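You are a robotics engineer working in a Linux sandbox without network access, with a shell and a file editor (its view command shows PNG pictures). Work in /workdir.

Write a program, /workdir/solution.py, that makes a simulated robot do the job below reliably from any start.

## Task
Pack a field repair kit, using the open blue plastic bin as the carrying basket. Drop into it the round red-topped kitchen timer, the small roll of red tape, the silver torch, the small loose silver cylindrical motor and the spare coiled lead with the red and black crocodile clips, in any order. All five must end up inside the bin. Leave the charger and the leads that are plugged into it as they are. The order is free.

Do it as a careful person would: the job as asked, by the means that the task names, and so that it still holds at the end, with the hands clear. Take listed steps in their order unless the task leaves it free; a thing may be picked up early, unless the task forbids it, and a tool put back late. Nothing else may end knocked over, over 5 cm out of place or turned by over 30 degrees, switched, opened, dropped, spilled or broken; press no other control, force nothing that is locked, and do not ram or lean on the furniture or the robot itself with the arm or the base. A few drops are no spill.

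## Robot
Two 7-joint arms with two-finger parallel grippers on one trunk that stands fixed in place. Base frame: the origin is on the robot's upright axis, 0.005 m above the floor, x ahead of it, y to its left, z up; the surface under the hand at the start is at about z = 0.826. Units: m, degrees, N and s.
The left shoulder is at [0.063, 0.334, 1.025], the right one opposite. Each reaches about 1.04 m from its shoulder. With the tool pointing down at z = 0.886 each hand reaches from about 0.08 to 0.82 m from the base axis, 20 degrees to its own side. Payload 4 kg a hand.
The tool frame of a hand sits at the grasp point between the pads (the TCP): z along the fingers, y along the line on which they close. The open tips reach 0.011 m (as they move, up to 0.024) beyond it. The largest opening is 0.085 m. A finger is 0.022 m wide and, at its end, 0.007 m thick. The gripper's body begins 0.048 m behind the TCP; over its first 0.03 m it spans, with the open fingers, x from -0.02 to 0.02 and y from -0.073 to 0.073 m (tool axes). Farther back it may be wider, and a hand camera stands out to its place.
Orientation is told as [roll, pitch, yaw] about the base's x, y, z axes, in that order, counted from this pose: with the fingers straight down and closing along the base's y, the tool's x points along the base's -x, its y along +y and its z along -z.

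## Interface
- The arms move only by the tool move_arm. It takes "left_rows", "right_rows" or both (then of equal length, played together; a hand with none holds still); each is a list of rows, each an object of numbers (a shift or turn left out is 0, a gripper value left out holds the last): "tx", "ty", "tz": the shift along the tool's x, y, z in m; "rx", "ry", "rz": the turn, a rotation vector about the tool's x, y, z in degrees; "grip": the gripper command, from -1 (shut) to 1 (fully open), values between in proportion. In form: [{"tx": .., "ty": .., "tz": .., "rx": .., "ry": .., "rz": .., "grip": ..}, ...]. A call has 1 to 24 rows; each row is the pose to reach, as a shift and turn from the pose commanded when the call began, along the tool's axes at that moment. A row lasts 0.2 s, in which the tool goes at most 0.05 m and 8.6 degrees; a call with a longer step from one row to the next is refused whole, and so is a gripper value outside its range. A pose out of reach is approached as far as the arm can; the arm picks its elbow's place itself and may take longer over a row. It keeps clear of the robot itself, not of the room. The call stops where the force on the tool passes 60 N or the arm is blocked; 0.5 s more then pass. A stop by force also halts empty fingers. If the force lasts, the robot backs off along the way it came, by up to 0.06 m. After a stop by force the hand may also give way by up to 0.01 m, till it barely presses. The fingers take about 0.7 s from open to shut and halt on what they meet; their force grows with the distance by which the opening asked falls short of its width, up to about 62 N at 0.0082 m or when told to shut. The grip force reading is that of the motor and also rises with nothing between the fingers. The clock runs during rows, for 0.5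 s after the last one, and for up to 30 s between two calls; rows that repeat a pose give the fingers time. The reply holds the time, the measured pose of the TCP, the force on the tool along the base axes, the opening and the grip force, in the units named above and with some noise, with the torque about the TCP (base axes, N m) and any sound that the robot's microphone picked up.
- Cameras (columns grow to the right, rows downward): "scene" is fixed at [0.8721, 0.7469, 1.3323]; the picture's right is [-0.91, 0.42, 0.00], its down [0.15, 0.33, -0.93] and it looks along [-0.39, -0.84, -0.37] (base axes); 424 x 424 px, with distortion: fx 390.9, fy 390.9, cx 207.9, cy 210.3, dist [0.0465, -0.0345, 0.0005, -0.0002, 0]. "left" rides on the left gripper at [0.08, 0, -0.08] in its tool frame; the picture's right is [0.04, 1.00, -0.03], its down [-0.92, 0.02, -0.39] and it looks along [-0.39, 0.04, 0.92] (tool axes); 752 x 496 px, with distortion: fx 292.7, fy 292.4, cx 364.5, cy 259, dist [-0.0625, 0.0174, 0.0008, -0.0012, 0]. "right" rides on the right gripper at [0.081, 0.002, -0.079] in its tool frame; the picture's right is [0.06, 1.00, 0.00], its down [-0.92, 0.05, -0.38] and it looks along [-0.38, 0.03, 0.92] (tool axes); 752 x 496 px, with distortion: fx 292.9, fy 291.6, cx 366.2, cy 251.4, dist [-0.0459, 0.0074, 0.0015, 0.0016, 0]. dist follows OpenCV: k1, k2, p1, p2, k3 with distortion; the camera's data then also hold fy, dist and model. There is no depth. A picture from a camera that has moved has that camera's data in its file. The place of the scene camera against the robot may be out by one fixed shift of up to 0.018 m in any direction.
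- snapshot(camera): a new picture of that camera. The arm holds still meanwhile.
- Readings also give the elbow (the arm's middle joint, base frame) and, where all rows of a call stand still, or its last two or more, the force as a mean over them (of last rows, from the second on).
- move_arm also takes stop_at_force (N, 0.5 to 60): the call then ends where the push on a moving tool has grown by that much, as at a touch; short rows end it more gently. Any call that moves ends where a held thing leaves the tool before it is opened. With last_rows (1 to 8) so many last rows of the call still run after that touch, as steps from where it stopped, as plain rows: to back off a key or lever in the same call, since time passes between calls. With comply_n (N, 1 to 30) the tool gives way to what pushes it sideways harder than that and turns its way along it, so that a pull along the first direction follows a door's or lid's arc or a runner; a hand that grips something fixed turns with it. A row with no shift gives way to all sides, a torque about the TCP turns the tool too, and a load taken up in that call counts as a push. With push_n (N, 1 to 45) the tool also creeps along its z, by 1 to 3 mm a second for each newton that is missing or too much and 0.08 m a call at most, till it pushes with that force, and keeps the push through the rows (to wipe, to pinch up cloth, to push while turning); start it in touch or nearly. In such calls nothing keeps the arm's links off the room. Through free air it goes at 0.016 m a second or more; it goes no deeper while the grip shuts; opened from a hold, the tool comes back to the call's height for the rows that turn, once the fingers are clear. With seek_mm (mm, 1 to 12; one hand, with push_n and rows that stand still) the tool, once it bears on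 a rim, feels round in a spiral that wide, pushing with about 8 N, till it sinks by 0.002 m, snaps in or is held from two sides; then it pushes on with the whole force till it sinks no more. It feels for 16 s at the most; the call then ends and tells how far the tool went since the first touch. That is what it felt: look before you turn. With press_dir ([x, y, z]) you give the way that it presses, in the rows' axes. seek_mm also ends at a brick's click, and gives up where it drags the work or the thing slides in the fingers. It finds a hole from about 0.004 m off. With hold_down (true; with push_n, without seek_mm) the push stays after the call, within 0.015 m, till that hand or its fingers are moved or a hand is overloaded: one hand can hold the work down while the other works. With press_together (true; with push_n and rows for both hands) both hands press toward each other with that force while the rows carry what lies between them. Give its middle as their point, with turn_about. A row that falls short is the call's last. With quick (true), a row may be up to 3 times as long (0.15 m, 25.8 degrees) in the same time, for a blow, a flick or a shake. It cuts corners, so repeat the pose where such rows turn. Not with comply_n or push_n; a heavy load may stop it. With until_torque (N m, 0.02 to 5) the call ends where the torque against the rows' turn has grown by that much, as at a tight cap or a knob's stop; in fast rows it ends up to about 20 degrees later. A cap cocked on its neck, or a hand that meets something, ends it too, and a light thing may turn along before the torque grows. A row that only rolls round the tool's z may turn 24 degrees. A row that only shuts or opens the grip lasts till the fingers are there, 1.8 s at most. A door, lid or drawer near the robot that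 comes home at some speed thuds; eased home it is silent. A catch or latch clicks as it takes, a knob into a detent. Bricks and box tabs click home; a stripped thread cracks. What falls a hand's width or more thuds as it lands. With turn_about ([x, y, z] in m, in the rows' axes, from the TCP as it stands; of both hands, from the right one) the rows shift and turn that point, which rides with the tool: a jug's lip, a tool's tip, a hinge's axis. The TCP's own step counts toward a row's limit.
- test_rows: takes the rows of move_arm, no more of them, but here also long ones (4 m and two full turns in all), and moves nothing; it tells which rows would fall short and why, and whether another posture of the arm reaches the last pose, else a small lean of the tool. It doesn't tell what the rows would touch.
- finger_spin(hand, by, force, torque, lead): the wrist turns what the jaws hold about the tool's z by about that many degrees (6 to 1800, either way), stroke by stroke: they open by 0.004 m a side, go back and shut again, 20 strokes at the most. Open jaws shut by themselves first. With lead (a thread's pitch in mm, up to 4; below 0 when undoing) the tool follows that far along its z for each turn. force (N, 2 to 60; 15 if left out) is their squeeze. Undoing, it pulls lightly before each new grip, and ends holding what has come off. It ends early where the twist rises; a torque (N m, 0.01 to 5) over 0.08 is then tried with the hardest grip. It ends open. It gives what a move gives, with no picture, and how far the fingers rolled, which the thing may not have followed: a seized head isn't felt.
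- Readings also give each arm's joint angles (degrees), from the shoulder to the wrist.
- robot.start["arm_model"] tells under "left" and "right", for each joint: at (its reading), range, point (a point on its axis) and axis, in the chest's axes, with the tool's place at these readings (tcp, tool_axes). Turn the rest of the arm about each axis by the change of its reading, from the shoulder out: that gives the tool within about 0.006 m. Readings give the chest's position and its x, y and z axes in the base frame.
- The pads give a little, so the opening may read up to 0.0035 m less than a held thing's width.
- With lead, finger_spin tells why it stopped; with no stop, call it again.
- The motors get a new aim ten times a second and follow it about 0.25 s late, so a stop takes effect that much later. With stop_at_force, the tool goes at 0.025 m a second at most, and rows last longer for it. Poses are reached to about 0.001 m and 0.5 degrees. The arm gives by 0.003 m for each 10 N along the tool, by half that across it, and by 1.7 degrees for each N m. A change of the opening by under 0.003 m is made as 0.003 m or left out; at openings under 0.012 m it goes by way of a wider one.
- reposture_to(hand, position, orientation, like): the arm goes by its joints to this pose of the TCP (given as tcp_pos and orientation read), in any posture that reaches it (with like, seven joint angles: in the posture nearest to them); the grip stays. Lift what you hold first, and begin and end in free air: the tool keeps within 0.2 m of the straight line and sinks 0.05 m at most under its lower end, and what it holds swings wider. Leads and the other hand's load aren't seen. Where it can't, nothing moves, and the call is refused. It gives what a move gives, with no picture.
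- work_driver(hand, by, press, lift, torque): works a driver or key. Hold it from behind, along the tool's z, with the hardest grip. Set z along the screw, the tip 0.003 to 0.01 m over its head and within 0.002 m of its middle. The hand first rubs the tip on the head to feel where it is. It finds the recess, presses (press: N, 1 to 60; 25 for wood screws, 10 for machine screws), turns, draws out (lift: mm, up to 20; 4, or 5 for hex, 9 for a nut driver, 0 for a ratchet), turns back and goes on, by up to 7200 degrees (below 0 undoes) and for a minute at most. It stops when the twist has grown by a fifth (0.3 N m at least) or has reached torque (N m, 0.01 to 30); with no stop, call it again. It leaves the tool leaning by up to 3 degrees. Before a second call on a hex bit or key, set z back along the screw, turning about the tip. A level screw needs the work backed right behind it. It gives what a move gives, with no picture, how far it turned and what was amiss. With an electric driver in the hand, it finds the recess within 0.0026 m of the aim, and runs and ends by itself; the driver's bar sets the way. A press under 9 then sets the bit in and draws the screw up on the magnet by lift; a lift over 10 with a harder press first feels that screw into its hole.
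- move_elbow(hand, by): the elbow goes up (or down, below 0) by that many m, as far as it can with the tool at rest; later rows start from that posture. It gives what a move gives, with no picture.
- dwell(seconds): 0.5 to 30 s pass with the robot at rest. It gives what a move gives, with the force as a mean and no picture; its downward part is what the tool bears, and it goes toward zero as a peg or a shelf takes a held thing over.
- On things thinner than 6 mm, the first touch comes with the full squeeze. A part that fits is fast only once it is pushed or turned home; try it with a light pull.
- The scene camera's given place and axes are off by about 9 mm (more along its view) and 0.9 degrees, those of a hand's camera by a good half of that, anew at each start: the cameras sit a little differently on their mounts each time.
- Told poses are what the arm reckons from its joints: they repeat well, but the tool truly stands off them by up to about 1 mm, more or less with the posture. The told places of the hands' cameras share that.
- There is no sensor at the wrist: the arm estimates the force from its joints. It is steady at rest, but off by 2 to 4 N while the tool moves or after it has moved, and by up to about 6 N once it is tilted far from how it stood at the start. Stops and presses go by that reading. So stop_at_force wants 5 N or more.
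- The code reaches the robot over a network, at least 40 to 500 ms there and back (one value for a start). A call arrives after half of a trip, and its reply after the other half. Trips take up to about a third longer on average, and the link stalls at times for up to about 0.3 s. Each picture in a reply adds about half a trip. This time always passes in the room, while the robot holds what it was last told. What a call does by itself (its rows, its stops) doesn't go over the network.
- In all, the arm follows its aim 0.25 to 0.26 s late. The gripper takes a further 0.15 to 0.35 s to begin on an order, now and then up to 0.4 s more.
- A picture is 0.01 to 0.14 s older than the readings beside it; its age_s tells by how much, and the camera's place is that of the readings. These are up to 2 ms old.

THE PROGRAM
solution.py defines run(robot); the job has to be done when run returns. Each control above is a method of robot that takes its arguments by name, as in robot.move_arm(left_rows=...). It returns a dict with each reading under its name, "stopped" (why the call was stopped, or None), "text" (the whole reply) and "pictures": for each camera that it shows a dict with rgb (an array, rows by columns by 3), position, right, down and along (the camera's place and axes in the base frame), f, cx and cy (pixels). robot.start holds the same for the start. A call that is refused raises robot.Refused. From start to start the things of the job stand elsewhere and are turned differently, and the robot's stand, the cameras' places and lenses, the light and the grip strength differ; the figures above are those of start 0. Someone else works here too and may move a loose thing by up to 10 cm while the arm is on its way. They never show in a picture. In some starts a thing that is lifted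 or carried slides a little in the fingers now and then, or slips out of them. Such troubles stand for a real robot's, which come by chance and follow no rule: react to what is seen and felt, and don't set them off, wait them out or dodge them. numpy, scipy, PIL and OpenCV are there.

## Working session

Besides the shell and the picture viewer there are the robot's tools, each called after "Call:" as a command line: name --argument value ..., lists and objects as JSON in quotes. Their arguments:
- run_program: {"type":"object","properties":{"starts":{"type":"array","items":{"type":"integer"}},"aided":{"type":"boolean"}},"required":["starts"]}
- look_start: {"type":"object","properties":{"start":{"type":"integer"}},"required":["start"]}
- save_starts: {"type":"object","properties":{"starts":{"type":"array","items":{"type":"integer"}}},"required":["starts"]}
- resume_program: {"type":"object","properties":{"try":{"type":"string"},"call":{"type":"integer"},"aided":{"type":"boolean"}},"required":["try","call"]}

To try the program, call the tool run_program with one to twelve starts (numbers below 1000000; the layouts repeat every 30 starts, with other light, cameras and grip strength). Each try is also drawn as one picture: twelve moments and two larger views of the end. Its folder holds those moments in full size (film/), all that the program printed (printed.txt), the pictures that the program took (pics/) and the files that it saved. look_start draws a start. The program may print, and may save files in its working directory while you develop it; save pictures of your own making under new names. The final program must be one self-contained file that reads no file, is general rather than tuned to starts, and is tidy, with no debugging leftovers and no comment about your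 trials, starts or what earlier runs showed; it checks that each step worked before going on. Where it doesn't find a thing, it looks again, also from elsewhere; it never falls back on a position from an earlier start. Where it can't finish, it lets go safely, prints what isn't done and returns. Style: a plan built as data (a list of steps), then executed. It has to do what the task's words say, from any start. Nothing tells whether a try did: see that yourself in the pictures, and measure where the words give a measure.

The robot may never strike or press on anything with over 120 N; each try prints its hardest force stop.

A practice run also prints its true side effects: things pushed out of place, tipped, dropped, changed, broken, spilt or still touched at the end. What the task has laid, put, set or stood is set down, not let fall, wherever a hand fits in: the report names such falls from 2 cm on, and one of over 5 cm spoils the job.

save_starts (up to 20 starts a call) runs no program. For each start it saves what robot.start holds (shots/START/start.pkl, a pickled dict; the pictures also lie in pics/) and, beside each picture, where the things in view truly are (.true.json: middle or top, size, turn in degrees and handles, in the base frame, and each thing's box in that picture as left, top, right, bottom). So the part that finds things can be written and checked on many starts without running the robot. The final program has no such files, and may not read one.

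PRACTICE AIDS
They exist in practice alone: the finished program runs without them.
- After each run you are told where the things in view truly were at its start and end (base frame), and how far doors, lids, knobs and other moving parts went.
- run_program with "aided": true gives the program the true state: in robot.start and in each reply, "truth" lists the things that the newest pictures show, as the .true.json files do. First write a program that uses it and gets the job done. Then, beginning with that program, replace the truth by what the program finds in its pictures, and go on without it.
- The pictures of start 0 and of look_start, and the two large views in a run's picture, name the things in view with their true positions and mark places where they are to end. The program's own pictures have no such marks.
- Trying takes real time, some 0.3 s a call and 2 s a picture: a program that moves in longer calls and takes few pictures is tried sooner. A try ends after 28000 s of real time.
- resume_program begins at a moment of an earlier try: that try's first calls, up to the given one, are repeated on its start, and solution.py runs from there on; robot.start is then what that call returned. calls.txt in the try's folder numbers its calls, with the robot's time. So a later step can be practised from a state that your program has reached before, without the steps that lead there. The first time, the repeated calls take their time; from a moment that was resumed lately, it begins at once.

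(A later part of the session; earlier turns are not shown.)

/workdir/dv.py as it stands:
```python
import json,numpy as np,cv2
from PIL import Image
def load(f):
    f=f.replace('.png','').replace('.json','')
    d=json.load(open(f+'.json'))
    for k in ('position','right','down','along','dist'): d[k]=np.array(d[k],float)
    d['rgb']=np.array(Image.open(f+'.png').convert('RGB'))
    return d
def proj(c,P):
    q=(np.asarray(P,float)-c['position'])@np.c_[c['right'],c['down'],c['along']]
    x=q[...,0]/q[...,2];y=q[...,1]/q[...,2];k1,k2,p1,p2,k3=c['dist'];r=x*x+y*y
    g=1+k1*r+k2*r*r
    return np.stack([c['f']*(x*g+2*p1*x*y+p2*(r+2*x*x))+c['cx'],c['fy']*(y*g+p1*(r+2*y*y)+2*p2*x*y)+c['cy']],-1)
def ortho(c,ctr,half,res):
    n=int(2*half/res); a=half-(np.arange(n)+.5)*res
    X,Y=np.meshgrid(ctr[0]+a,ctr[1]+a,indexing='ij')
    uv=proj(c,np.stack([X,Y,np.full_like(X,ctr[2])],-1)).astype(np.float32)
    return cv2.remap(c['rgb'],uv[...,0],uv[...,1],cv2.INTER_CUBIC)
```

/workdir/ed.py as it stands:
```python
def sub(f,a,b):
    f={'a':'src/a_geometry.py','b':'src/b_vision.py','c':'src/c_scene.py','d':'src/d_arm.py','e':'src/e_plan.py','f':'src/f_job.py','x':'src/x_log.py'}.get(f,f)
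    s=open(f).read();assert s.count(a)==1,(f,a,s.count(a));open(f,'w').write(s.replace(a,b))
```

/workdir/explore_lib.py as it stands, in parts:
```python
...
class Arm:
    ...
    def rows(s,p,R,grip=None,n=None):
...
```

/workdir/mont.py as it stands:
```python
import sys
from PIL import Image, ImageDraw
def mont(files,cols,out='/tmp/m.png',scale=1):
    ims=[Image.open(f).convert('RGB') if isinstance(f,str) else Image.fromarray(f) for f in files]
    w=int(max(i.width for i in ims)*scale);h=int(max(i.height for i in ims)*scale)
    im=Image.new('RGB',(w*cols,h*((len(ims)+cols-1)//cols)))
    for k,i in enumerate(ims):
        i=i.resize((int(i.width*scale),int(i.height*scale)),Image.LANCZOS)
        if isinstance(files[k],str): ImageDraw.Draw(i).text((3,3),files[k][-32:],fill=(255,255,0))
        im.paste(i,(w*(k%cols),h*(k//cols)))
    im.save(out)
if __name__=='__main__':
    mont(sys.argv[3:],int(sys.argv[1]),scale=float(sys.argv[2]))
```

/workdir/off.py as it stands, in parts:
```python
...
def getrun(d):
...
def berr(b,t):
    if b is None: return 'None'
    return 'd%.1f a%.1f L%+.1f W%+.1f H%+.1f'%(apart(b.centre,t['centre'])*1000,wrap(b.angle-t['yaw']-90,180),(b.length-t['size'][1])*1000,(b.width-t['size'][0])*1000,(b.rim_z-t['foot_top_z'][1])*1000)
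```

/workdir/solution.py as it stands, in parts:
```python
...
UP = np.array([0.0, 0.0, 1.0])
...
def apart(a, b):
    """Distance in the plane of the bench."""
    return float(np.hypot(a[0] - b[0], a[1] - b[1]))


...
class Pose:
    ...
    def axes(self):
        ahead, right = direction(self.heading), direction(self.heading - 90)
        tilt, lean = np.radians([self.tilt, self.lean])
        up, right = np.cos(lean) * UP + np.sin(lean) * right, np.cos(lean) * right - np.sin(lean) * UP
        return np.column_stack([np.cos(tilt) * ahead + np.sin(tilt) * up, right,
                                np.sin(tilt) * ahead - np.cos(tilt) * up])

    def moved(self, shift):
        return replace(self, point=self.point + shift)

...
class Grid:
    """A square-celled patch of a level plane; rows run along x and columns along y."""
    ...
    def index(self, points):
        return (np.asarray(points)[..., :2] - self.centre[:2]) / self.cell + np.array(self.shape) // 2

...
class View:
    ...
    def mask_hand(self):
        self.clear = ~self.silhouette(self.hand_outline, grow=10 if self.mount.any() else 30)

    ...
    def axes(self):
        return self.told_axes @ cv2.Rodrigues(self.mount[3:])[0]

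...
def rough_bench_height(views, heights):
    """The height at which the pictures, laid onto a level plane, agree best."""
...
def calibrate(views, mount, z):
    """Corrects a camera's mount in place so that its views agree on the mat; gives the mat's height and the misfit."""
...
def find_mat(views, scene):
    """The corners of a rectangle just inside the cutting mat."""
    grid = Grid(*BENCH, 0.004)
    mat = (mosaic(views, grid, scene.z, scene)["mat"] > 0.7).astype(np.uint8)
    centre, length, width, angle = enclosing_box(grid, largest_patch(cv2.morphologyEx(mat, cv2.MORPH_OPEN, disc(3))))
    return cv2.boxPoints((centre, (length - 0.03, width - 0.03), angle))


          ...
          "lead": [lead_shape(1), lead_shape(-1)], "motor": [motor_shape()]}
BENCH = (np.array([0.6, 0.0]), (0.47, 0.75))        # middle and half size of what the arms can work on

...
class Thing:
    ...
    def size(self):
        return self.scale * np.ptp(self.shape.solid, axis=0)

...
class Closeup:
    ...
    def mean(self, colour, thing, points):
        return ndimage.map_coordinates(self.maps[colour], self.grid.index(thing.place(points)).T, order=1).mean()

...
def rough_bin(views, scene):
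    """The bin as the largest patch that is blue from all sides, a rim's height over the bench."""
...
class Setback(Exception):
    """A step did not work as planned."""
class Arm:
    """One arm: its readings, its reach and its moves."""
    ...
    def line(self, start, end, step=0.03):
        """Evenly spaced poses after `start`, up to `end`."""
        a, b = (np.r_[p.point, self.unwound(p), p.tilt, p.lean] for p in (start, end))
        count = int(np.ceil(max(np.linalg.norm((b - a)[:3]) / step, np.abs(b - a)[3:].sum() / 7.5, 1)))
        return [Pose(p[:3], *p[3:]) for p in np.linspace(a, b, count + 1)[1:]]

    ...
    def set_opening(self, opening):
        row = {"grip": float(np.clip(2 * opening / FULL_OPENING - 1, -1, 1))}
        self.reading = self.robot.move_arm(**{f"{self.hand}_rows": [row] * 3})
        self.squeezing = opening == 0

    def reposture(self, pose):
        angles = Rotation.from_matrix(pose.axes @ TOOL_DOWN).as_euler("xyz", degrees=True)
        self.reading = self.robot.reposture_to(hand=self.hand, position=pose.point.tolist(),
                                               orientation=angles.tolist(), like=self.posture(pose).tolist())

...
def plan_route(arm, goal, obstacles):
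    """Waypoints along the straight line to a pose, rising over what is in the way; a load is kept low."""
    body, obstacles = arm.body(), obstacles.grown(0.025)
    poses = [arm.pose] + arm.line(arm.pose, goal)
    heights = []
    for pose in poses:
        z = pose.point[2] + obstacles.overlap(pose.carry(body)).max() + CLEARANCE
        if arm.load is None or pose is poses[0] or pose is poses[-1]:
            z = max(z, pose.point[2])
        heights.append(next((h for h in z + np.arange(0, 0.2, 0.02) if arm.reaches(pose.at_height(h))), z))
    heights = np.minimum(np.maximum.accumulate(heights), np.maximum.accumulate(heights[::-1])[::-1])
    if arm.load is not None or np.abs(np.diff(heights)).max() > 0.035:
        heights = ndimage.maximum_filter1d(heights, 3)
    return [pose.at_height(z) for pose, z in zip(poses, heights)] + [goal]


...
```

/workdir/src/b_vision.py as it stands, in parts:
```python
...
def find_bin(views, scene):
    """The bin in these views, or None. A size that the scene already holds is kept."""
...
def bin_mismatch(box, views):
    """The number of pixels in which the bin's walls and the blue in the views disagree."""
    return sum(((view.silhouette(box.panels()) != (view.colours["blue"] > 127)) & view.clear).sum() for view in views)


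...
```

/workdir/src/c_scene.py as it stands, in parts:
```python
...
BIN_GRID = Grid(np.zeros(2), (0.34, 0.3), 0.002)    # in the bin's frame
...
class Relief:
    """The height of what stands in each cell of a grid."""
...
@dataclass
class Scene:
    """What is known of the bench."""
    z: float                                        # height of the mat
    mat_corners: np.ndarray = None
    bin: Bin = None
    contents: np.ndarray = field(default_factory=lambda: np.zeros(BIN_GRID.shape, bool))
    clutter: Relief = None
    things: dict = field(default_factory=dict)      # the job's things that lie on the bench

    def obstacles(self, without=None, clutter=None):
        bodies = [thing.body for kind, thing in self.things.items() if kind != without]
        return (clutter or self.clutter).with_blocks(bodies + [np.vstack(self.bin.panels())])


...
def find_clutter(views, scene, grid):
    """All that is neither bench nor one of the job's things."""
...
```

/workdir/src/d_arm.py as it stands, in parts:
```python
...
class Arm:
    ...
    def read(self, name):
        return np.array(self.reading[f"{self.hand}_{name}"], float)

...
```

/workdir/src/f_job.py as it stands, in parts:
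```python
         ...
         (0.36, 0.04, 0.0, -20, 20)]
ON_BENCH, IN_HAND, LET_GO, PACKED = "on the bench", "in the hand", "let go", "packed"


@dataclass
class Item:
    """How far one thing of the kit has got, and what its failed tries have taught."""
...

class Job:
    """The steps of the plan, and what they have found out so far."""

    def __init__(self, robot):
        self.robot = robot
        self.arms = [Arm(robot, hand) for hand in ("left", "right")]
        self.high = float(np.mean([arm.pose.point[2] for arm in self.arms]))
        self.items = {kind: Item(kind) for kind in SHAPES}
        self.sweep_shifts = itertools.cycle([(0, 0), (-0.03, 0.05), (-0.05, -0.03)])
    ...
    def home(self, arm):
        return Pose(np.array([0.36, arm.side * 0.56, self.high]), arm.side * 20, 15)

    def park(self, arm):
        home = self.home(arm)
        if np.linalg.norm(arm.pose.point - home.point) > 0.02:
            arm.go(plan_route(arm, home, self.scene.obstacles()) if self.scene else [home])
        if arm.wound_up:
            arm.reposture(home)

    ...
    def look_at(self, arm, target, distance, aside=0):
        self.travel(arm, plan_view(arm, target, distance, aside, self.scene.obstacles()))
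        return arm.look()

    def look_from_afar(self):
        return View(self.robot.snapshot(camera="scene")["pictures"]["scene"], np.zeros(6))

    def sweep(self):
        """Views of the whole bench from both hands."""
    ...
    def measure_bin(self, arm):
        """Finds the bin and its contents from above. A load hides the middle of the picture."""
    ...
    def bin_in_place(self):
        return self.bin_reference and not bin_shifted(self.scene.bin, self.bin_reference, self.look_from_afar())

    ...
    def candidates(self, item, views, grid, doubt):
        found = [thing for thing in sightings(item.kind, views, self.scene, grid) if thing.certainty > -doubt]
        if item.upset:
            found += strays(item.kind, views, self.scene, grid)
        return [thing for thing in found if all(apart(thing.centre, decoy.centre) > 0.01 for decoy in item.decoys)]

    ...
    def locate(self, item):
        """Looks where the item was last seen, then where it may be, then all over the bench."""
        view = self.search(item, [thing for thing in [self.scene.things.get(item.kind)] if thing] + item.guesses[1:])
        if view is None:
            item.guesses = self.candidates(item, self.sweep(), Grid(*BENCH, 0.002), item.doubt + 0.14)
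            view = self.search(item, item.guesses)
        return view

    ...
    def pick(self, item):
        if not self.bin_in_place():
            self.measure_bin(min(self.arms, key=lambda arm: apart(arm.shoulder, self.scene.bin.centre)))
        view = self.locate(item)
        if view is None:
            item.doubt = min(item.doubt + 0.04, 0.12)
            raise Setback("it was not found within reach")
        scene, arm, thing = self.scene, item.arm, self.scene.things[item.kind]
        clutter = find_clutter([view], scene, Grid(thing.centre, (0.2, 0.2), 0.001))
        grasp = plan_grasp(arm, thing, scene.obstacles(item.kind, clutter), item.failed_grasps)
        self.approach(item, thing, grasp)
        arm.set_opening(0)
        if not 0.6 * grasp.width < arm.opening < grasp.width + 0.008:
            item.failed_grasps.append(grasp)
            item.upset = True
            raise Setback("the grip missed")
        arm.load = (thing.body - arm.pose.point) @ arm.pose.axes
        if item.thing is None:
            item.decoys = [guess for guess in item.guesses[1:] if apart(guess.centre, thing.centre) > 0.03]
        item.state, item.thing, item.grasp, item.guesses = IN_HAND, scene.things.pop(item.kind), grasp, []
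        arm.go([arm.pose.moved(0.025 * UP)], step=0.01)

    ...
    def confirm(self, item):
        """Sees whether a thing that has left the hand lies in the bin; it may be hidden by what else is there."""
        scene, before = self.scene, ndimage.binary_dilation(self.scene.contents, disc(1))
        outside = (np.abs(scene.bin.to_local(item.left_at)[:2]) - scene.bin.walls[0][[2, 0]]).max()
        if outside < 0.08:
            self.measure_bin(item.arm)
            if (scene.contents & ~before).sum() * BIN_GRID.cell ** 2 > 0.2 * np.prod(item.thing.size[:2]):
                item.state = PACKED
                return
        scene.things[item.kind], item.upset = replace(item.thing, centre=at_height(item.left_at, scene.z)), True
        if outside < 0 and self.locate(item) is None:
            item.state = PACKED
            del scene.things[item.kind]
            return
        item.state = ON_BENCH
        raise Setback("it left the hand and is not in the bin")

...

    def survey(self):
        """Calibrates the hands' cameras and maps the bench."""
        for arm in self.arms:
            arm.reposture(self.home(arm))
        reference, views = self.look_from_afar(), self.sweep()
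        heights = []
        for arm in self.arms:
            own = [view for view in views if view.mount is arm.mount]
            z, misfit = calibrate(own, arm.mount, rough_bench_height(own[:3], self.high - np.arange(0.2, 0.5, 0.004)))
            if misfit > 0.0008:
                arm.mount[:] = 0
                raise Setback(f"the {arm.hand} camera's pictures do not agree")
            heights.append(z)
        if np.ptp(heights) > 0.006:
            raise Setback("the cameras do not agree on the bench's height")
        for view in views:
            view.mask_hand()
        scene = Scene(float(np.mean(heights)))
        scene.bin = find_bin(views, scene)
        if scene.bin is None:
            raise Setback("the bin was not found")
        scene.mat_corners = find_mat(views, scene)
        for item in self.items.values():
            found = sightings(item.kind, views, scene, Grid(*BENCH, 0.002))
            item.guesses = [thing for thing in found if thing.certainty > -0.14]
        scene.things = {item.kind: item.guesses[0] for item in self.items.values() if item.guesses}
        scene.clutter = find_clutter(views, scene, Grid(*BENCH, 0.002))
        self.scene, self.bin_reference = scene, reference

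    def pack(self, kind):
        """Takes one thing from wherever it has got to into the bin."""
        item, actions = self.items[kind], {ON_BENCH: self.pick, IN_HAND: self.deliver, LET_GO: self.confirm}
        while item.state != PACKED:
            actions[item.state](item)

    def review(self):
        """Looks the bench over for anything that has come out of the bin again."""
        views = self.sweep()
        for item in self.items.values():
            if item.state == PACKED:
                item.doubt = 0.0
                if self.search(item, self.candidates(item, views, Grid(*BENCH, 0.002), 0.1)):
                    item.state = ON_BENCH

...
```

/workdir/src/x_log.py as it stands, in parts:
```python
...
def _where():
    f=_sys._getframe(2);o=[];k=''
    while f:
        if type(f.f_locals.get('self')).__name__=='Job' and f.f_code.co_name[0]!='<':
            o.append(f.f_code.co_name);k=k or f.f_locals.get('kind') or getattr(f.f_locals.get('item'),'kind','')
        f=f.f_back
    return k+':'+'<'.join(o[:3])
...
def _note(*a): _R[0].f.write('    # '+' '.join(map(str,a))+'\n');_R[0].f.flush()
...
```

```bash
cd /workdir; python ev.py 015
```

```text
015_start15 to z24 t72 ti z22 t0 ta z14 t0 le z19 t56 mo z13 t0 | dz -0.7,0.3 | J [ 39  69  55 132  32 109 109] stops 2 shift 0 sweeps 2
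015_start16 to z26 t0 ti z21 t0 ta z13 t0 le z18 t60 mo z29 t0 | dz -0.3,0.2,0.5,0.4 | J [146  70 152 134  48  99 123] stops 0 shift 0 sweeps 4
015_start17 to z26 t0 ti z21 t0 ta z14 t0 le z38 t18 mo z11 t180 | dz 0.4,1.4 | J [107  69  78 122  52 104  81] stops 0 shift 0 sweeps 2
015_start18 to z24 t0 ti z20 t0 ta z28 t34 le z49 t1 mo z11 t0 | dz 0.2,0.1,0.5,-0.1 | J [156  62 132 140  49  92  97] stops 0 shift 0 sweeps 3
015_start19 to z26 t0 ti z20 t0 ta z13 t0 le z40 t16 mo z11 t0 | dz -0.1,-0.4 | J [134  66 140 139  50  92  85] stops 0 shift 0 sweeps 2
     torch False 0.84 0.12 seen 1.00 bench 0.91
015_start34 to z24 t0 ti z19 t0 ta z24 t29 le z50 t2 mo z10 t0 | dz 0.4,0.1 | J [148  74 109 139  74  94  89] stops 1 shift 0 sweeps 3
015_start40 to z27 t0 ti z23 t0 ta z14 t0 le z16 t146 mo z12 t0 | dz 0.4,0.4 | J [143  64 114 133  55 103 151] stops 0 shift 0 sweeps 2
015_start43 to z25 t36 ti z33 t90 ta z12 t0 le z49 t9 mo z11 t0 | dz 0.6,0.7 | J [ 63  72  61 132  60  92  95] stops 1 shift 0 sweeps 2
```

```bash
cd /workdir; cat > lg.sh <<'E'
# lg.sh run from to
awk -v a=$2 -v b=$3 '/^ *[0-9]+ /{n=$1} n>=a&&n<=b' runs/$1/log.txt | grep -v "snap scene\|bin_shifted False" | sed -E 's/ J[-0-9,]+//; s/(STOP stopped in row [0-9]+).*hand\):( .{22}).*/\1\2/; s/<[a-z_]+ / /; s/, /,/g' | cut -c1-150
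E
sh lg.sh 015_start15 53 82;  sh lg.sh 015_start43 58 84
```

```text
 53 snap left torch:check_place<approach<pick
    # still_there True 0.85 0.73 seen 0.79 bench 0.08
 54 move left torch:pick t124 p[0.503,0.372,0.897] o0.0296 g26 F[0.7,1.2,0.9] 
 55 move left torch:pick t125 p[0.503,0.372,0.922] o0.0296 g26 F[0.8,-0.1,-1.1] 
        ~ torch [0.503,0.37,0.913] yaw95.0 tilt0
    # plan_release ([0.411,-0.063,0.904] h-50 t10 l0)
 57 move left torch:travel<deliver t129 p[0.474,0.234,0.924] o0.0000 g20 F[0.0,0.7,0.1] STOP stopped in row 8 the held thing left th
        ~ torch [0.49,0.273,0.889] yaw66.0 tilt36
 58 move left torch:settle t131 p[0.474,0.234,0.924] o0.0000 g19 F[0.2,1.3,0.8] 
 59 move left torch:free_hand<let_go t132 p[0.474,0.234,0.924] o0.0120 g0 F[0.2,1.3,0.8] 
 60 move left torch:free_hand<let_go t134 p[0.474,0.234,0.924] o0.0120 g0 F[0.3,1.3,0.8] 
 61 move left torch:free_hand<let_go t136 p[0.474,0.234,0.924] o0.0852 g0 F[0.2,1.3,0.8] 
    # plan_grasp left ([0.473,0.24,0.896] h-85 t10 l0) w0.029 o0.051 c0.3
    # plan_grasp right ([0.473,0.235,0.896] h95 t10 l0) w0.029 o0.051 c0.1
 63 move left torch:travel<look_at t140 p[0.416,0.247,1.074] o0.0852 g0 F[0.7,0.5,-0.6] 
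 64 snap left torch:look_at<examine<search
    # sightings torch ([0.488,0.275] a64 s0.93 f0.85) ([0.325,0.306] a-94 s0.96 f0.50) ([0.326,0.121] a-97 s0.88 f0.44)
    # strays torch ([0.488,0.275] a63 s1.00 f0.86)
    # plan_grasp left ([0.489,0.276,0.896] h64 t10 l0) w0.029 o0.051 c0.3
    # plan_grasp right ([0.489,0.275,0.897] h64 t15 l0) w0.029 o0.051 c0.1
 65 move left torch:travel<look_at t143 p[0.43,0.283,1.074] o0.0852 g0 F[0.8,-1.4,-0.4] 
 66 snap left torch:look_at<examine<search
    # sightings torch ([0.488,0.274] a64 s0.92 f0.85) ([0.653,0.42] a-78 s0.81 f0.65) ([0.328,0.324] a-94 s0.80 f0.49)
    # strays torch ([0.485,0.276] a61 s1.00 f0.85)
    # plan_grasp left ([0.488,0.275,0.896] h64 t10 l0) w0.029 o0.051 c0.3
    # plan_grasp right ([0.488,0.274,0.897] h64 t15 l0) w0.029 o0.051 c0.1
    # plan_grasp left ([0.488,0.275,0.896] h64 t10 l0) w0.029 o0.051 c0.3
 67 move left torch:approach<pick t146 p[0.43,0.283,1.074] o0.0504 g0 F[0.8,-1.5,-0.4] 
 68 move left torch:travel<approach t150 p[0.489,0.275,0.952] o0.0504 g0 F[-0.3,-1.5,3.0] 
 69 snap left torch:check_place<approach<pick
    # still_there True 0.85 0.81 seen 1.00 bench 0.08
 70 move left torch:approach<pick t154 p[0.488,0.276,0.896] o0.0504 g0 F[1.0,0.5,2.3] 
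 71 snap left torch:check_place<approach<pick
    # still_there True 0.85 0.73 seen 0.78 bench 0.06
 72 move left torch:pick t156 p[0.488,0.276,0.896] o0.0296 g25 F[0.9,0.2,2.6] 
 73 move left torch:pick t157 p[0.489,0.276,0.921] o0.0296 g26 F[0.2,-0.5,-1.0] 
        ~ torch [0.49,0.274,0.914] yaw66.0 tilt36
    # plan_release ([0.411,-0.059,0.903] h-50 t10 l0)
 75 move left torch:travel<deliver t164 p[0.424,0.005,1.051] o0.0000 g21 F[0.2,0.1,0.8] STOP stopped in row 18 the held thing left th
        ~ torch [0.385,-0.029,0.892] yaw-52.0 tilt70
 76 move left torch:settle t165 p[0.425,0.006,1.052] o0.0000 g21 F[0.5,-0.6,0.3] 
 77 move left torch:free_hand<let_go t167 p[0.425,0.006,1.052] o0.0120 g0 F[0.5,-0.5,0.2] 
 78 move left torch:free_hand<let_go t168 p[0.425,0.006,1.052] o0.0120 g0 F[0.6,-0.5,0.3] 
 79 move left torch:free_hand<let_go t170 p[0.425,0.006,1.052] o0.0852 g0 F[0.5,-0.6,0.3] 
 81 move left torch:travel<look_at t173 p[0.368,-0.015,1.135] o0.0848 g0 F[0.6,0.8,0.5] 
 82 snap left torch:look_at<measure_bin<confirm
    # find_bin ([0.405,-0.057,0.87] a-80.0 0.239 0.165 0.126)
    # find_contents 1050
 59 move left torch:deliver t132 p[0.374,-0.181,0.831] o0.0285 g51 F[0.8,0.7,-2.1] 
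        ~ torch [0.371,-0.188,0.818] yaw74.0 tilt19
 61 move left torch:free_hand<let_go t134 p[0.374,-0.181,0.831] o0.0410 g0 F[0.3,0.3,-1.6] 
        ~ torch [0.384,-0.195,0.788] yaw79.0 tilt36
 62 move left torch:free_hand<let_go t137 p[0.373,-0.181,0.933] o0.0410 g0 F[1.5,0.6,0.1] 
 63 move left torch:free_hand<let_go t138 p[0.373,-0.181,0.933] o0.0847 g0 F[1.5,0.5,0.1] 
 65 move left torch:travel<look_at t142 p[0.345,-0.138,1.032] o0.0847 g0 F[1.2,-0.8,-0.5] 
 66 snap left torch:look_at<measure_bin<confirm
    # find_bin ([0.376,-0.189,0.767] a-74.9 0.217 0.134 0.120)
    # find_contents 1104
    # plan_grasp left ([0.59,0.151,0.805] h-13 t10 l0) w0.059 o0.081 c0.0
    # plan_grasp right ([0.59,0.149,0.805] h47 t10 l0) w0.059 o0.081 c0.0
 68 move left timer:travel<look_at t146 p[0.536,0.17,0.908] o0.0847 g0 F[1.6,0.5,-2.7] 
 69 snap left timer:look_at<examine<search
    # sightings timer ([0.591,0.15] a14 s0.93 f0.97)
    # plan_grasp left ([0.589,0.151,0.805] h-16 t10 l0) w0.058 o0.080 c0.0
    # plan_grasp right ([0.589,0.149,0.805] h44 t10 l0) w0.058 o0.080 c0.0
    # plan_grasp left ([0.589,0.151,0.805] h-16 t10 l0) w0.058 o0.080 c0.0
 70 move left timer:approach<pick t149 p[0.535,0.17,0.908] o0.0809 g0 F[1.7,0.6,-2.6] 
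 71 move left timer:travel<approach t151 p[0.589,0.15,0.858] o0.0809 g0 F[0.5,1.7,-2.5] 
 72 snap left timer:check_place<approach<pick
    # still_there True 0.97 0.95 seen 1.00 bench 0.00
 73 move left timer:approach<pick t154 p[0.588,0.15,0.805] o0.0809 g0 F[1.9,-0.9,0.7] 
 74 snap left timer:check_place<approach<pick
    # still_there True 0.97 0.90 seen 1.00 bench 0.00
 75 move left timer:pick t156 p[0.589,0.15,0.805] o0.0593 g50 F[1.3,-1.5,5.0] 
 76 move left timer:pick t158 p[0.589,0.151,0.83] o0.0593 g50 F[0.2,2.2,-3.5] 
        ~ kitchen timer [0.592,0.15,0.807] yaw130.0 tilt0
    # plan_release ([0.392,-0.172,0.844] h-5 t10 l0)
 78 move left timer:travel<deliver t162 p[0.391,-0.172,0.95] o0.0585 g48 F[1.9,-0.4,-1.8] 
        ~ kitchen timer [0.394,-0.172,0.926] yaw147.0 tilt0
 80 move left timer:deliver t168 p[0.393,-0.172,0.847] o0.0585 g48 F[0.4,-0.4,0.8] STOP stopped in row 16 the force on the tool 
        ~ kitchen timer [0.395,-0.173,0.823] yaw148.0 tilt0
 82 move left timer:free_hand<let_go t170 p[0.393,-0.172,0.847] o0.0707 g0 F[0.6,-0.7,0.4] 
 83 move left timer:free_hand<let_go t172 p[0.393,-0.172,0.928] o0.0707 g0 F[1.6,0.4,-1.0] 
        ~ torch [0.368,-0.187,0.788] yaw77.0 tilt36
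        ~ kitchen timer [0.395,-0.249,0.797] yaw-167.0 tilt90
 84 move left timer:free_hand<let_go t173 p[0.393,-0.172,0.928] o0.0851 g0 F[1.7,0.3,-1.1] 
```

```bash
cd /workdir; grep -l "~ parts bin" runs/*/log.txt; sh lg.sh 012_start3 76 84;  cat > t15.py <<'E'
exec(open('off.py').read())
_f=fit_rim
def fit_rim(*a):
    r=_f(*a);O.append(r);return r
for d in sorted(glob.glob('runs/01[245]_*')):
    V,T=getrun(d);S=V[:20];z=S[-1].T['kitchen timer']['foot_top_z'][0];O=[]
    b=find_bin(S,Scene(z));r=min(O,key=lambda f:bin_mismatch(f[0],S))
    print(d[5:],b is not None,berr(r[0],S[-1].T['parts bin']),r[1])
E
python t15.py
```

```text
runs/008_start2/log.txt
runs/008_start4/log.txt
 76 move left timer:pick t156 p[0.726,0.046,0.913] o0.0666 g31 F[0.4,-0.5,0.3] 
 77 move left timer:pick t158 p[0.726,0.046,0.937] o0.0666 g32 F[0.1,-0.7,-1.5] 
        ~ kitchen timer [0.727,0.046,0.918] yaw-23.0 tilt0
    # plan_release ([0.428,-0.171,0.926] h-115 t20 l0)
 79 move left timer:travel<deliver t160 p[0.672,0.006,1.035] o0.0160 g0 F[0.1,-1.3,0.6] STOP stopped in row 7 the held thing left th
        ~ kitchen timer [0.693,0.005,0.894] yaw-41.0 tilt0
 80 move left timer:settle t162 p[0.672,0.006,1.035] o0.0000 g26 F[0.6,-1.7,0.4] 
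 81 move left timer:free_hand<let_go t163 p[0.672,0.006,1.035] o0.0122 g0 F[0.4,-1.5,0.4] 
 82 move left timer:free_hand<let_go t164 p[0.672,0.006,1.035] o0.0122 g0 F[0.6,-1.7,0.5] 
 83 move left timer:free_hand<let_go t166 p[0.672,0.006,1.035] o0.0851 g0 F[0.7,-1.6,0.5] 
    # plan_grasp left ([0.672,0.007,0.912] h-31 t10 l0) w0.069 o0.085 c0.0
    # plan_grasp right ([0.672,0.005,0.912] h29 t10 l0) w0.069 o0.085 c0.0
012_start3 True d1.3 a0.3 L+1.0 W-2.6 H+0.3 [ 91  52 110 130]
012_start7 True d2.9 a0.2 L-0.4 W-0.0 H-0.1 [ 75  80 122  60]
012_start8 True d2.1 a0.2 L-1.2 W-1.2 H+0.1 [ 79 117  92 127]
012_start9 True d1.5 a-0.4 L+0.7 W-0.8 H-1.0 [80 54 47 48]
014_start10 True d1.6 a-0.6 L-1.1 W-0.9 H-0.7 [74 75 70 24]
014_start11 True d1.3 a0.6 L+0.4 W-1.3 H+0.2 [ 98 152  64  98]
014_start12 True d0.7 a0.5 L-0.9 W-0.9 H-0.2 [132  89 140  69]
014_start13 True d1.5 a-0.2 L+0.4 W-0.5 H-0.7 [ 38  93 100  25]
014_start14 True d1.1 a0.0 L-1.4 W-1.6 H+1.0 [110 141 210 123]
014_start7 True d2.9 a0.2 L-0.5 W-0.3 H+0.2 [ 79  79 121  59]
015_start15 True d2.2 a-0.1 L-0.7 W-1.3 H+0.3 [ 63 180 160 126]
015_start16 False d13.2 a0.1 L-11.6 W-4.3 H+3.7 [73 93 12  4]
015_start17 True d1.5 a-0.1 L-0.5 W-0.7 H+0.4 [109  96 175 166]
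015_start18 False d2.0 a-0.2 L+1.6 W+0.2 H-0.4 [100   8  24  68]
015_start19 True d2.3 a0.2 L+0.8 W+0.3 H+0.1 [81 52 43 52]
015_start34 True d1.2 a-0.4 L-0.5 W-0.5 H-0.1 [122  78  49  82]
015_start40 True d1.1 a-0.5 L+2.0 W+0.7 H-2.2 [71 55 73 24]
015_start43 True d1.1 a0.1 L-2.5 W-1.7 H+1.3 [ 40 140 130  36]
```

```bash
cd /workdir; grep -B2 "~ parts bin" runs/008_start[24]/log.txt | cut -c1-170; python - <<'E'
from ed import sub
s=open('src/f_job.py').read()
i=s.index('    def survey(self):');j=s.index('    def pack(self, kind):')
s=s[:i]+'''    def survey(self):
        """Calibrates the hands' cameras and maps the bench."""
        for arm in self.arms:
            if self.scene:
                self.park(arm)
            arm.reposture(self.home(arm))
        self.bin_reference, views = self.look_from_afar(), self.sweep()
        scene = Scene(bench_height(views, self.arms, self.high))
        scene.bin = rough_bin(views, scene)
        if scene.bin is None:
            raise Setback("the bin was not found")
        self.scene = scene
        views += [self.look_at(self.nearest_arm(scene.bin.centre), scene.bin.centre, far) for far in (0.46, 0.36)]
        box = find_bin(views, Scene(scene.z))
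        if box is None or not self.bin_in_place():
            raise Setback("the bin could not be measured")
        scene.bin = box
        scene.mat_corners = find_mat(views, scene)
        for item in self.items.values():
            item.guesses = self.candidates(item, views, Grid(*BENCH, 0.002), FAR_DOUBT)
        scene.things = {item.kind: item.guesses[0] for item in self.items.values() if item.guesses}
        scene.clutter = find_clutter(views, scene, Grid(*BENCH, 0.002))

'''+s[j:]
open('src/f_job.py','w').write(s)
sub('f','''class Job:''','''def bench_height(views, arms, high):
    """Calibrates each hand's camera on its own views of a sweep; gives the height of the mat."""
    heights = []
    for arm in arms:
        own = [view for view in views if view.mount is arm.mount]
        arm.mount[:] = 0
        z, misfit = calibrate(own, arm.mount, rough_bench_height(own[:3], high - np.arange(0.2, 0.5, 0.004)))
        if misfit > 0.0008:
            raise Setback(f"the {arm.hand} camera's pictures do not agree")
        heights.append(z)
        for view in own:
            view.mask_hand()
    if np.ptp(heights) > 0.006:
        raise Setback("the cameras do not agree on the bench's height")
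    return float(np.mean(heights))


class Job:''')
sub('f','''self.measure_bin(min(self.arms, key=lambda arm: apart(arm.shoulder, self.scene.bin.centre)))''','self.measure_bin(self.nearest_arm(self.scene.bin.centre))')
sub('f','''    def park(self, arm):''','''    def nearest_arm(self, point):
        return min(self.arms, key=lambda arm: apart(arm.shoulder, point))

    def park(self, arm):''')
sub('f','item.doubt + 0.14)','item.doubt + FAR_DOUBT)')
sub('f','Grid(*BENCH, 0.002), 0.1))','Grid(*BENCH, 0.002), FAR_DOUBT))')
sub('f','ON_BENCH, IN_HAND, LET_GO, PACKED =','FAR_DOUBT = 0.14            # by which a fit from a sweep may fall short and still earn a closer look\nON_BENCH, IN_HAND, LET_GO, PACKED =')
sub('f','''            if (scene.contents & ~before).sum() * BIN_GRID.cell ** 2 > 0.2 * np.prod(item.thing.size[:2]):''','''            added = (scene.contents & ~before).sum() * BIN_GRID.cell ** 2
            if added > (1e-4 if outside < -0.015 else 0.25 * np.prod(item.thing.size[:2])):''')
sub('c','''    def obstacles(self''','''    def __post_init__(self):
        grid = Grid(*BENCH, 0.002)
        self.clutter = Relief(grid, np.full(grid.shape, self.z, np.float32))
        self.contents = np.zeros(BIN_GRID.shape, bool)

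    def obstacles(self''')
s=open('src/c_scene.py').read()
i=s.index('@dataclass\nclass Scene');j=s.index('    def obstacles')
s=s[:i]+'''class Scene:
    """What is known of the bench, whose mat has the height z."""

    def __init__(self, z):
        self.z, self.mat_corners, self.bin = z, None, None
        self.clutter = Relief(BENCH, np.full(BENCH.shape, z, np.float32))
        self.things = {}                                    # those of the job's things that lie on the bench
        self.contents = np.zeros(BIN_GRID.shape, bool)      # where the bin's floor is taken

'''+s[j:]
open('src/c_scene.py','w').write(s)
sub('b','BENCH = (np.array([0.6, 0.0]), (0.47, 0.75))        # middle and half size of what the arms can work on','BENCH = Grid(np.array([0.6, 0.0]), (0.47, 0.75), 0.002)     # what the arms can work on')
sub('e','''        heights = ndimage.maximum_filter1d(heights, 3)''','''        heights = ndimage.maximum_filter1d(heights, 3 if arm.load is None else 5)''')
E
sed -i 's/Grid(\*BENCH, 0.002)/BENCH/; s/Grid(\*BENCH, 0.004)/replace(BENCH, cell=0.004)/' src/[a-f]_*.py
cat > src/y_stress.py <<'E'


_rng=np.random.default_rng(0);_done={}
_follow=Arm.follow
def _follow2(self,waypoints,step=0.03,**o):
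    w=_where();k=w.split(':')[0]
    if self.load is not None and 'travel<deliver' in w and k not in _done:
        _done[k]=1
        rng=np.random.default_rng(int(abs(self.pose.point[1])*1e5)+len(_done))
        poses=[p for a,b in zip([self.pose]+waypoints,waypoints) for p in self.line(a,b,step)]
        n=int(rng.integers(2,max(3,len(poses)-3)))
        _follow(self,poses[:n],step)
        _note('INJECT slip',k,n,len(poses))
        here=self.pose;rows=[]
        for pose in poses[n:n+4]:
            turn=Rotation.from_matrix(here.axes.T@pose.axes).as_rotvec(degrees=True)
            rows.append(dict(zip(("tx","ty","tz","rx","ry","rz"),np.r_[(pose.point-here.point)@here.axes,turn].tolist()),grip=min(1,2*(self.opening+.025)/.085-1)))
        self.reading=self.robot.move_arm(**{self.hand+'_rows':rows})
        _follow(self,[self.pose.moved(.03*UP)])
        self.set_opening(0)
        raise Setback('injected slip')
    return _follow(self,waypoints,step,**o)
Arm.follow=_follow2
E
cat src/[a-w]_*.py src/x_log.py src/y_stress.py > solution.py
```

```text
runs/008_start2/log.txt-        ~ kitchen timer [0.362, -0.27, 0.895] yaw137.0 tilt0
runs/008_start2/log.txt- 88 move left timer:deliver<pack t190 p[0.36, -0.271, 0.914] o0.0763 g0 F[-1.7, -2.6, -1.8] 
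runs/008_start2/log.txt:        ~ parts bin [0.373, -0.196, 0.884] yaw4.0 tilt0
--
runs/008_start4/log.txt-        ~ kitchen timer [0.342, -0.109, 0.833] yaw-144.0 tilt0
runs/008_start4/log.txt- 91 move right timer:deliver<pack t240 p[0.341, -0.109, 0.857] o0.0700 g0 F[0.6, 0.1, 1.0] 
runs/008_start4/log.txt:        ~ parts bin [0.356, -0.177, 0.811] yaw175.0 tilt0
```

Call:
run_program --starts '[2,4,35,36]' --aided true

```text
start 2: the program ran to its end; ended at 610 s after 319 calls; force stops 0; side effects: none; picture: runs/016_start2/film.png
truly, at the start (base frame, m): crocodile clip lead middle [0.832, -0.17, 0.832], turned -94.0 degrees; parts bin middle [0.377, -0.196, 0.884], turned 5.0 degrees; torch middle [0.441, 0.196, 0.845], turned -87.0 degrees; kitchen timer middle [0.625, 0.151, 0.842], turned 119.0 degrees; insulating tape middle [0.677, -0.51, 0.834], turned 150.0 degrees; spare flywheel motor middle [0.701, -0.295, 0.832], turned 77.0 degrees; timer dial middle [0.625, 0.151, 0.874], turned to 0.0 degrees (shut 0.0, open 355.0); dart magazine middle [0.695, -0.372, 0.836], turned -100.0 degrees
truly, at the end (base frame, m): crocodile clip lead middle [0.387, -0.141, 0.85], turned -136.0 degrees; parts bin middle [0.374, -0.198, 0.884], turned 4.0 degrees; torch middle [0.374, -0.173, 0.842], turned -57.0 degrees; kitchen timer middle [0.36, -0.285, 0.857], turned -89.0 degrees; insulating tape middle [0.342, -0.219, 0.835], turned 12.0 degrees; spare flywheel motor middle [0.412, -0.272, 0.833], turned -162.0 degrees; rev button middle [0.601, -0.685, 0.853], slid to -0.0 (shut 0.0, open 0.002); timer dial middle [0.329, -0.286, 0.857], turned to 0.9 degrees (shut 0.0, open 355.0); left flywheel middle [0.657, -0.632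, 0.871], turned to 0.0 degrees (shut 0.0, open 360.0); right flywheel middle [0.654, -0.673, 0.871], turned to 0.0 degrees (shut 0.0, open 360.0)
truly, parts that move: timer dial turns from 0 (shut) to 355 (open) degrees: 0 at the start, 0 to 0.9 on the way, 0.9 at the end; rev button slides from 0 (shut) to 2 (open) mm: -0 at the start, -0 to -0 on the way, -0 at the end; left flywheel turns from 0 (shut) to 360 (open) degrees: 0 at the start, 0 to 0 on the way, 0 at the end; right flywheel turns from 0 (shut) to 360 (open) degrees: 0 at the start, 0 to 0 on the way, 0 at the end; cell button slides from 0 (shut) to 2 (open) mm: -0 at the start, -0 to -0 on the way, -0 at the end; charger start button slides from 0 (shut) to 2 (open) mm: -0 at the start, -0 to -0 on the way, -0 at the end; charge current dial turns from 0 (shut) to 250 (open) degrees: 50 at the start, 50 to 50 on the way, 50 at the end; upper feed lip turns from 0 (shut) to 10 (open) degrees: -0 at the start, -0 to -0 on the way, -0 at the end
pack torch - injected slip
pack torch - it left the hand and is not in the bin
pack timer - injected slip
pack tape - injected slip
pack tape - it left the hand and is not in the bin
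pack lead - injected slip
pack lead - it left the hand and is not in the bin
pack motor - injected slip
pack motor - it left the hand and is not in the bin
pack motor - it is no longer seen at its place
All five things are in the bin.

start 4: the program ran to its end; ended at 818 s after 350 calls; force stops 1, the hardest at 88 N; side effects: none; picture: runs/016_start4/film.png
truly, at the start (base frame, m): crocodile clip lead middle [0.765, -0.183, 0.765], turned -96.0 degrees; parts bin middle [0.359, -0.18, 0.811], turned 175.0 degrees; torch middle [0.434, 0.025, 0.776], turned -115.0 degrees; kitchen timer middle [0.61, -0.052, 0.775], turned -126.0 degrees; insulating tape middle [0.542, -0.449, 0.767], turned 26.0 degrees; spare flywheel motor middle [0.688, -0.282, 0.766], turned 47.0 degrees; timer dial middle [0.61, -0.052, 0.803], turned to 0.0 degrees (shut 0.0, open 355.0); charge current dial middle [0.686, -0.088, 0.788], turned to 50.0 degrees (shut 0.0, open 250.0); yellow pack main plug middle [0.659, 0.069, 0.762], turned 65.0 degrees; yellow pack black wire middle [0.705, 0.039, 0.764]; balance charger middle [0.703, -0.091, 0.772], turned -99.0 degrees; yellow pack red wire middle [0.708, 0.041, 0.764]; yellow pack black balance wire middle [0.714, 0.032, 0.76]; yellow pack yellow balance wire middle [0.715, 0.033, 0.76]; yellow pack white balance wire middle [0.717, 0.033, 0.76]; yellow pack red balance wire middle [0.719, 0.033, 0.76]
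truly, at the end (base frame, m): crocodile clip lead middle [0.387, -0.16, 0.78], turned -179.0 degrees; parts bin middle [0.357, -0.167, 0.811], turned 170.0 degrees; torch middle [0.352, -0.135, 0.78], turned -81.0 degrees; kitchen timer middle [0.36, -0.241, 0.788], turned 99.0 degrees; insulating tape middle [0.399, -0.121, 0.768], turned -67.0 degrees; spare flywheel motor middle [0.306, -0.208, 0.769], turned 5.0 degrees; rev button middle [0.543, -0.645, 0.784], slid to -0.0 (shut 0.0, open 0.001); left flywheel middle [0.595, -0.598, 0.801], turned to 0.0 degrees (shut 0.0, open 360.0); right flywheel middle [0.591, -0.635, 0.801], turned to 0.0 degrees (shut 0.0, open 360.0); timer dial middle [0.388, -0.237, 0.788], turned to 0.0 degrees (shut 0.0, open 355.0)
truly, parts that move: timer dial turns from 0 (shut) to 355 (open) degrees: 0 at the start, 0 to 0.3 on the way, 0 at the end; charge current dial turns from 0 (shut) to 250 (open) degrees: 50 at the start, 50 to 50 on the way, 50 at the end; left flywheel turns from 0 (shut) to 360 (open) degrees: 0 at the start, 0 to 0 on the way, 0 at the end; magazine follower slides from 0 (shut) to 62 (open) mm: -0 at the start, -0 to -0 on the way, -0 at the end; upper feed lip turns from 0 (shut) to 10 (open) degrees: -0 at the start, -0 to -0 on the way, -0 at the end; rev button slides from 0 (shut) to 1 (open) mm: -0 at the start, -0 to -0 on the way, -0 at the end; right flywheel turns from 0 (shut) to 360 (open) degrees: 0 at the start, 0 to 0 on the way, 0 at the end; cell button slides from 0 (shut) to 1 (open) mm: -0 at the start, -0 to -0 on the way, -0 at the end
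pack torch - injected slip
pack torch - it left the hand and is not in the bin
pack torch - the fingers no longer hold it
pack timer - injected slip
pack timer - it left the hand and is not in the bin
pack tape - injected slip
pack tape - it left the hand and is not in the bin
pack lead - injected slip
pack lead - it left the hand and is not in the bin
pack motor - injected slip
pack motor - it left the hand and is not in the bin
pack motor - stopped in row 21 (right hand): the force on the tool passed its limit at 88 N (the readings are from after the stop); the commanded pose is now the measured one
All five things are in the bin.

start 35: the program ran to its end; ended at 683 s after 330 calls; force stops 0; side effects: none; picture: runs/016_start35/film.png
truly, at the start (base frame, m): crocodile clip lead middle [0.832, -0.164, 0.878], turned -94.0 degrees; parts bin middle [0.372, -0.21, 0.932], turned -139.0 degrees; torch middle [0.388, 0.239, 0.892], turned 37.0 degrees; kitchen timer middle [0.63, 0.183, 0.889], turned 33.0 degrees; insulating tape middle [0.555, -0.489, 0.881], turned -37.0 degrees; spare flywheel motor middle [0.623, -0.161, 0.879], turned 57.0 degrees; timer dial middle [0.63, 0.183, 0.922], turned to 0.0 degrees (shut 0.0, open 355.0)
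truly, at the end (base frame, m): crocodile clip lead middle [0.304, -0.16, 0.879], turned 29.0 degrees; parts bin middle [0.372, -0.21, 0.932], turned -139.0 degrees; torch middle [0.357, -0.183, 0.893], turned -84.0 degrees; kitchen timer middle [0.421, -0.22, 0.89], turned 134.0 degrees; insulating tape middle [0.421, -0.3, 0.906], turned 52.0 degrees; spare flywheel motor middle [0.387, -0.164, 0.88], turned -158.0 degrees; rev button middle [0.596, -0.705, 0.901], slid to -0.0 (shut 0.0, open 0.002); left flywheel middle [0.653, -0.648, 0.919], turned to 0.0 degrees (shut 0.0, open 360.0)
truly, parts that move: timer dial turns from 0 (shut) to 355 (open) degrees: 0 at the start, 0 to 0.5 on the way, 0.3 at the end; rev button slides from 0 (shut) to 2 (open) mm: -0 at the start, -0 to -0 on the way, -0 at the end; left flywheel turns from 0 (shut) to 360 (open) degrees: 0 at the start, 0 to 0 on the way, 0 at the end; right flywheel turns from 0 (shut) to 360 (open) degrees: 0 at the start, 0 to 0 on the way, 0 at the end; cell button slides from 0 (shut) to 2 (open) mm: -0 at the start, -0 to -0 on the way, -0 at the end; charger start button slides from 0 (shut) to 2 (open) mm: -0 at the start, -0 to -0 on the way, -0 at the end; charge current dial turns from 0 (shut) to 250 (open) degrees: 50 at the start, 50 to 50 on the way, 50 at the end; magazine follower slides from 0 (shut) to 71 (open) mm: -0 at the start, -0 to -0 on the way, -0 at the end
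pack torch - it is no longer seen at its place
pack torch - injected slip
pack torch - it left the hand and is not in the bin
pack timer - injected slip
pack timer - it left the hand and is not in the bin
pack tape - injected slip
pack lead - injected slip
pack lead - it left the hand and is not in the bin
pack motor - injected slip
pack motor - it left the hand and is not in the bin
pack motor - it is no longer seen at its place
All five things are in the bin.

start 36: the program ran to its end; ended at 1209 s after 571 calls; force stops 0; side effects: none; picture: runs/016_start36/film.png
truly, at the start (base frame, m): crocodile clip lead middle [0.824, -0.002, 0.87], turned -87.0 degrees; parts bin middle [0.396, -0.051, 0.925], turned 99.0 degrees; torch middle [0.482, 0.261, 0.884], turned -81.0 degrees; kitchen timer middle [0.594, 0.231, 0.881], turned 7.0 degrees; insulating tape middle [0.642, -0.36, 0.873], turned 38.0 degrees; spare flywheel motor middle [0.58, -0.042, 0.871], turned -8.0 degrees; timer dial middle [0.594, 0.231, 0.913], turned to 0.0 degrees (shut 0.0, open 355.0)
truly, at the end (base frame, m): parts bin middle [0.399, -0.084, 0.925], turned 87.0 degrees; insulating tape middle [0.482, -0.052, 0.874], turned 77.0 degrees; marker pen middle [0.57, 0.457, 0.872], turned -75.0 degrees; rev button middle [0.651, -0.561, 0.892], slid to -0.0 (shut 0.0, open 0.002); right flywheel middle [0.703, -0.542, 0.91], turned to 0.0 degrees (shut 0.0, open 360.0); left flywheel middle [0.702, -0.499, 0.91], turned to 0.0 degrees (shut 0.0, open 360.0)
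truly, parts that move: timer dial turns from 0 (shut) to 355 (open) degrees: 0 at the start, 0 to 0.6 on the way, 0.6 at the end; rev button slides from 0 (shut) to 2 (open) mm: -0 at the start, -0 to -0 on the way, -0 at the end; right flywheel turns from 0 (shut) to 360 (open) degrees: 0 at the start, 0 to 0 on the way, 0 at the end; left flywheel turns from 0 (shut) to 360 (open) degrees: 0 at the start, 0 to 0 on the way, 0 at the end; charger start button slides from 0 (shut) to 2 (open) mm: -0 at the start, -0 to -0 on the way, -0 at the end; cell button slides from 0 (shut) to 2 (open) mm: -0 at the start, -0 to -0 on the way, -0 at the end; charge current dial turns from 0 (shut) to 250 (open) degrees: 50 at the start, 50 to 50 on the way, 50 at the end; upper feed lip turns from 0 (shut) to 10 (open) degrees: -0 at the start, -0 to -0 on the way, -0 at the end
pack torch - injected slip
pack torch - it left the hand and is not in the bin
pack timer - injected slip
pack timer - it left the hand and is not in the bin
pack timer - the bin is no longer where it was seen
pack tape - injected slip
pack tape - it left the hand and is not in the bin
pack lead - injected slip
pack lead - it left the hand and is not in the bin
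pack lead - the grip missed
pack motor - row 1 steps farther than a row can; nothing moved
pack motor - the arm fell short
pack motor - the arm fell short
pack motor - the arm fell short
pack lead - it was not found within reach
pack lead - the grip missed
pack lead - it was not found within reach
Not done, not in the bin: lead.
```

```bash
cd /workdir; python ev.py 016
```

```text
016_start2 to z20 t143 ti z35 t90 ta z13 t0 le z28 t30 mo z11 t0 | dz 0.2,0.0 | J [ 58  69  70 131  54 111 130] stops 0 shift 0 sweeps 2
     motor False 0.87 0.37 seen 1.00 bench 0.05
016_start4 to z24 t0 ti z32 t90 ta z12 t0 le z24 t26 mo z13 t90 | dz 0.4,1.4 | J [155  70 135 138  44  94 124] stops 2 shift 0 sweeps 2
016_start35 to z25 t72 ti z22 t0 ta z38 t90 le z11 t174 mo z12 t0 | dz 0.1,-0.6 | J [147  64 153 116  40 111 120] stops 0 shift 0 sweeps 2
     torch False 0.82 0.23 seen 1.00 bench 1.00
     motor False 0.90 0.29 seen 1.00 bench 0.01
016_start36 to z24 t108 ti z23 t0 ta z15 t0 le z26 t149 mo z18 t41 | dz 1.2,-0.3 | J [134  69 118 139  56 118 128] stops 1 shift 2 sweeps 4
```

```bash
cd /workdir; n=$(grep "88 N" runs/016_start4/log.txt | awk '{print $1}'); sh lg.sh 016_start4 $((n-7)) $((n+3)); grep "88 N" -B3 runs/016_start4/log.txt | cut -c1-100; echo; grep -n INJECT runs/016_start36/log.txt
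```

```text
263 snap right motor:look_at<examine<search
    # sightings motor ([0.439,-0.285] a117 s0.82 f0.81) ([0.244,-0.38] a-92 s1.22 f0.40) ([0.254,-0.328] a82 s1.07 f0.38)
    # strays motor ([0.441,-0.286] a117 s1.00 f0.86)
    # plan_grasp left ([0.441,-0.281,0.789] h-63 t10 l-12) w0.018 o0.040 c153.0
    # plan_grasp right ([0.444,-0.287,0.79] h117 t15 l12) w0.018 o0.040 c150.7
264 move right motor:travel<look_at t608 p[0.381,-0.291,0.922] o0.0853 g0 F[0.4,-0.7,0.0] 
265 snap right motor:look_at<examine<search
    # sightings motor ([0.44,-0.285] a117 s0.80 f0.82) ([0.253,-0.373] a90 s1.07 f0.49) ([0.256,-0.312] a86 s1.22 f0.49)
    # strays motor ([0.44,-0.285] a117 s1.00 f0.85)
    # plan_grasp left ([0.441,-0.281,0.789] h-63 t10 l-12) w0.018 o0.040 c153.0
    # plan_grasp right ([0.444,-0.287,0.79] h117 t15 l12) w0.018 o0.040 c150.6
    # plan_grasp left ([0.441,-0.281,0.789] h-63 t10 l-12) w0.018 o0.040 c153.0
    # plan_grasp right ([0.444,-0.287,0.79] h117 t15 l12) w0.018 o0.040 c150.6
267 move right motor:travel<look_at t613 p[0.381,-0.292,0.922] o0.0853 g0 F[0.9,0.3,-0.6] 
268 snap right motor:look_at<examine<search
    # sightings motor ([0.44,-0.285] a117 s0.80 f0.82) ([0.253,-0.363] a-92 s1.16 f0.50) ([0.253,-0.35] a-93 s1.22 f0.49)
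    # strays motor ([0.44,-0.285] a117 s1.00 f0.85)
    # plan_grasp left ([0.441,-0.281,0.789] h-63 t10 l-12) w0.018 o0.040 c153.0
    # plan_grasp right ([0.444,-0.286,0.789] h117 t10 l12) w0.018 o0.040 c150.4
    # plan_grasp right ([0.444,-0.286,0.789] h117 t10 l12) w0.018 o0.040 c150.4
269 move right motor:approach<pick t618 p[0.381,-0.292,0.921] o0.0392 g0 F[0.9,0.3,-0.6] 
270 move right motor:travel<approach t623 p[0.452,-0.287,0.878] o0.0400 g0 F[1.1,-2.2,-1.0] STOP stopped in row 21 the force on the tool 
        ~ crocodile clip lead [0.387,-0.16,0.78] yaw-179.0 tilt26
        ~ parts bin [0.358,-0.167,0.811] yaw170.0 tilt0
        ~ torch [0.352,-0.135,0.78] yaw-81.0 tilt0
        ~ kitchen timer [0.36,-0.241,0.788] yaw99.0 tilt90
        ~ insulating tape [0.399,-0.121,0.768] yaw-67.0 tilt0
271 move right motor:free_hand t625 p[0.452,-0.286,0.912] o0.0433 g0 F[0.7,-0.5,0.2] 
272 move right motor:free_hand t627 p[0.451,-0.286,0.912] o0.0853 g0 F[0.7,-0.5,0.2] 
    # plan_grasp left ([0.441,-0.281,0.789] h-63 t10 l-12) w0.018 o0.040 c153.0
    # plan_grasp right ([0.444,-0.286,0.789] h117 t10 l12) w0.018 o0.040 c150.4
    # plan_grasp right ([0.444, -0.286, 0.789] h117 t10 l12) w0.018 o0.040 c150.4
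    # plan_grasp right ([0.444, -0.286, 0.789] h117 t10 l12) w0.018 o0.040 c150.4
269 move right motor:approach<pick<pack J21,3,16,132,-2,30,3 t618 p[0.381, -0.292, 0.921] o0.0392 g0
270 move right motor:travel<approach<pick J-3,34,-9,95,0,66,110 t623 p[0.452, -0.287, 0.878] o0.0400

86:    # INJECT slip torch 16 22
180:    # INJECT slip timer 10 18
291:    # INJECT slip tape 9 18
377:    # INJECT slip lead 11 19
521:    # INJECT slip motor 14 27
```

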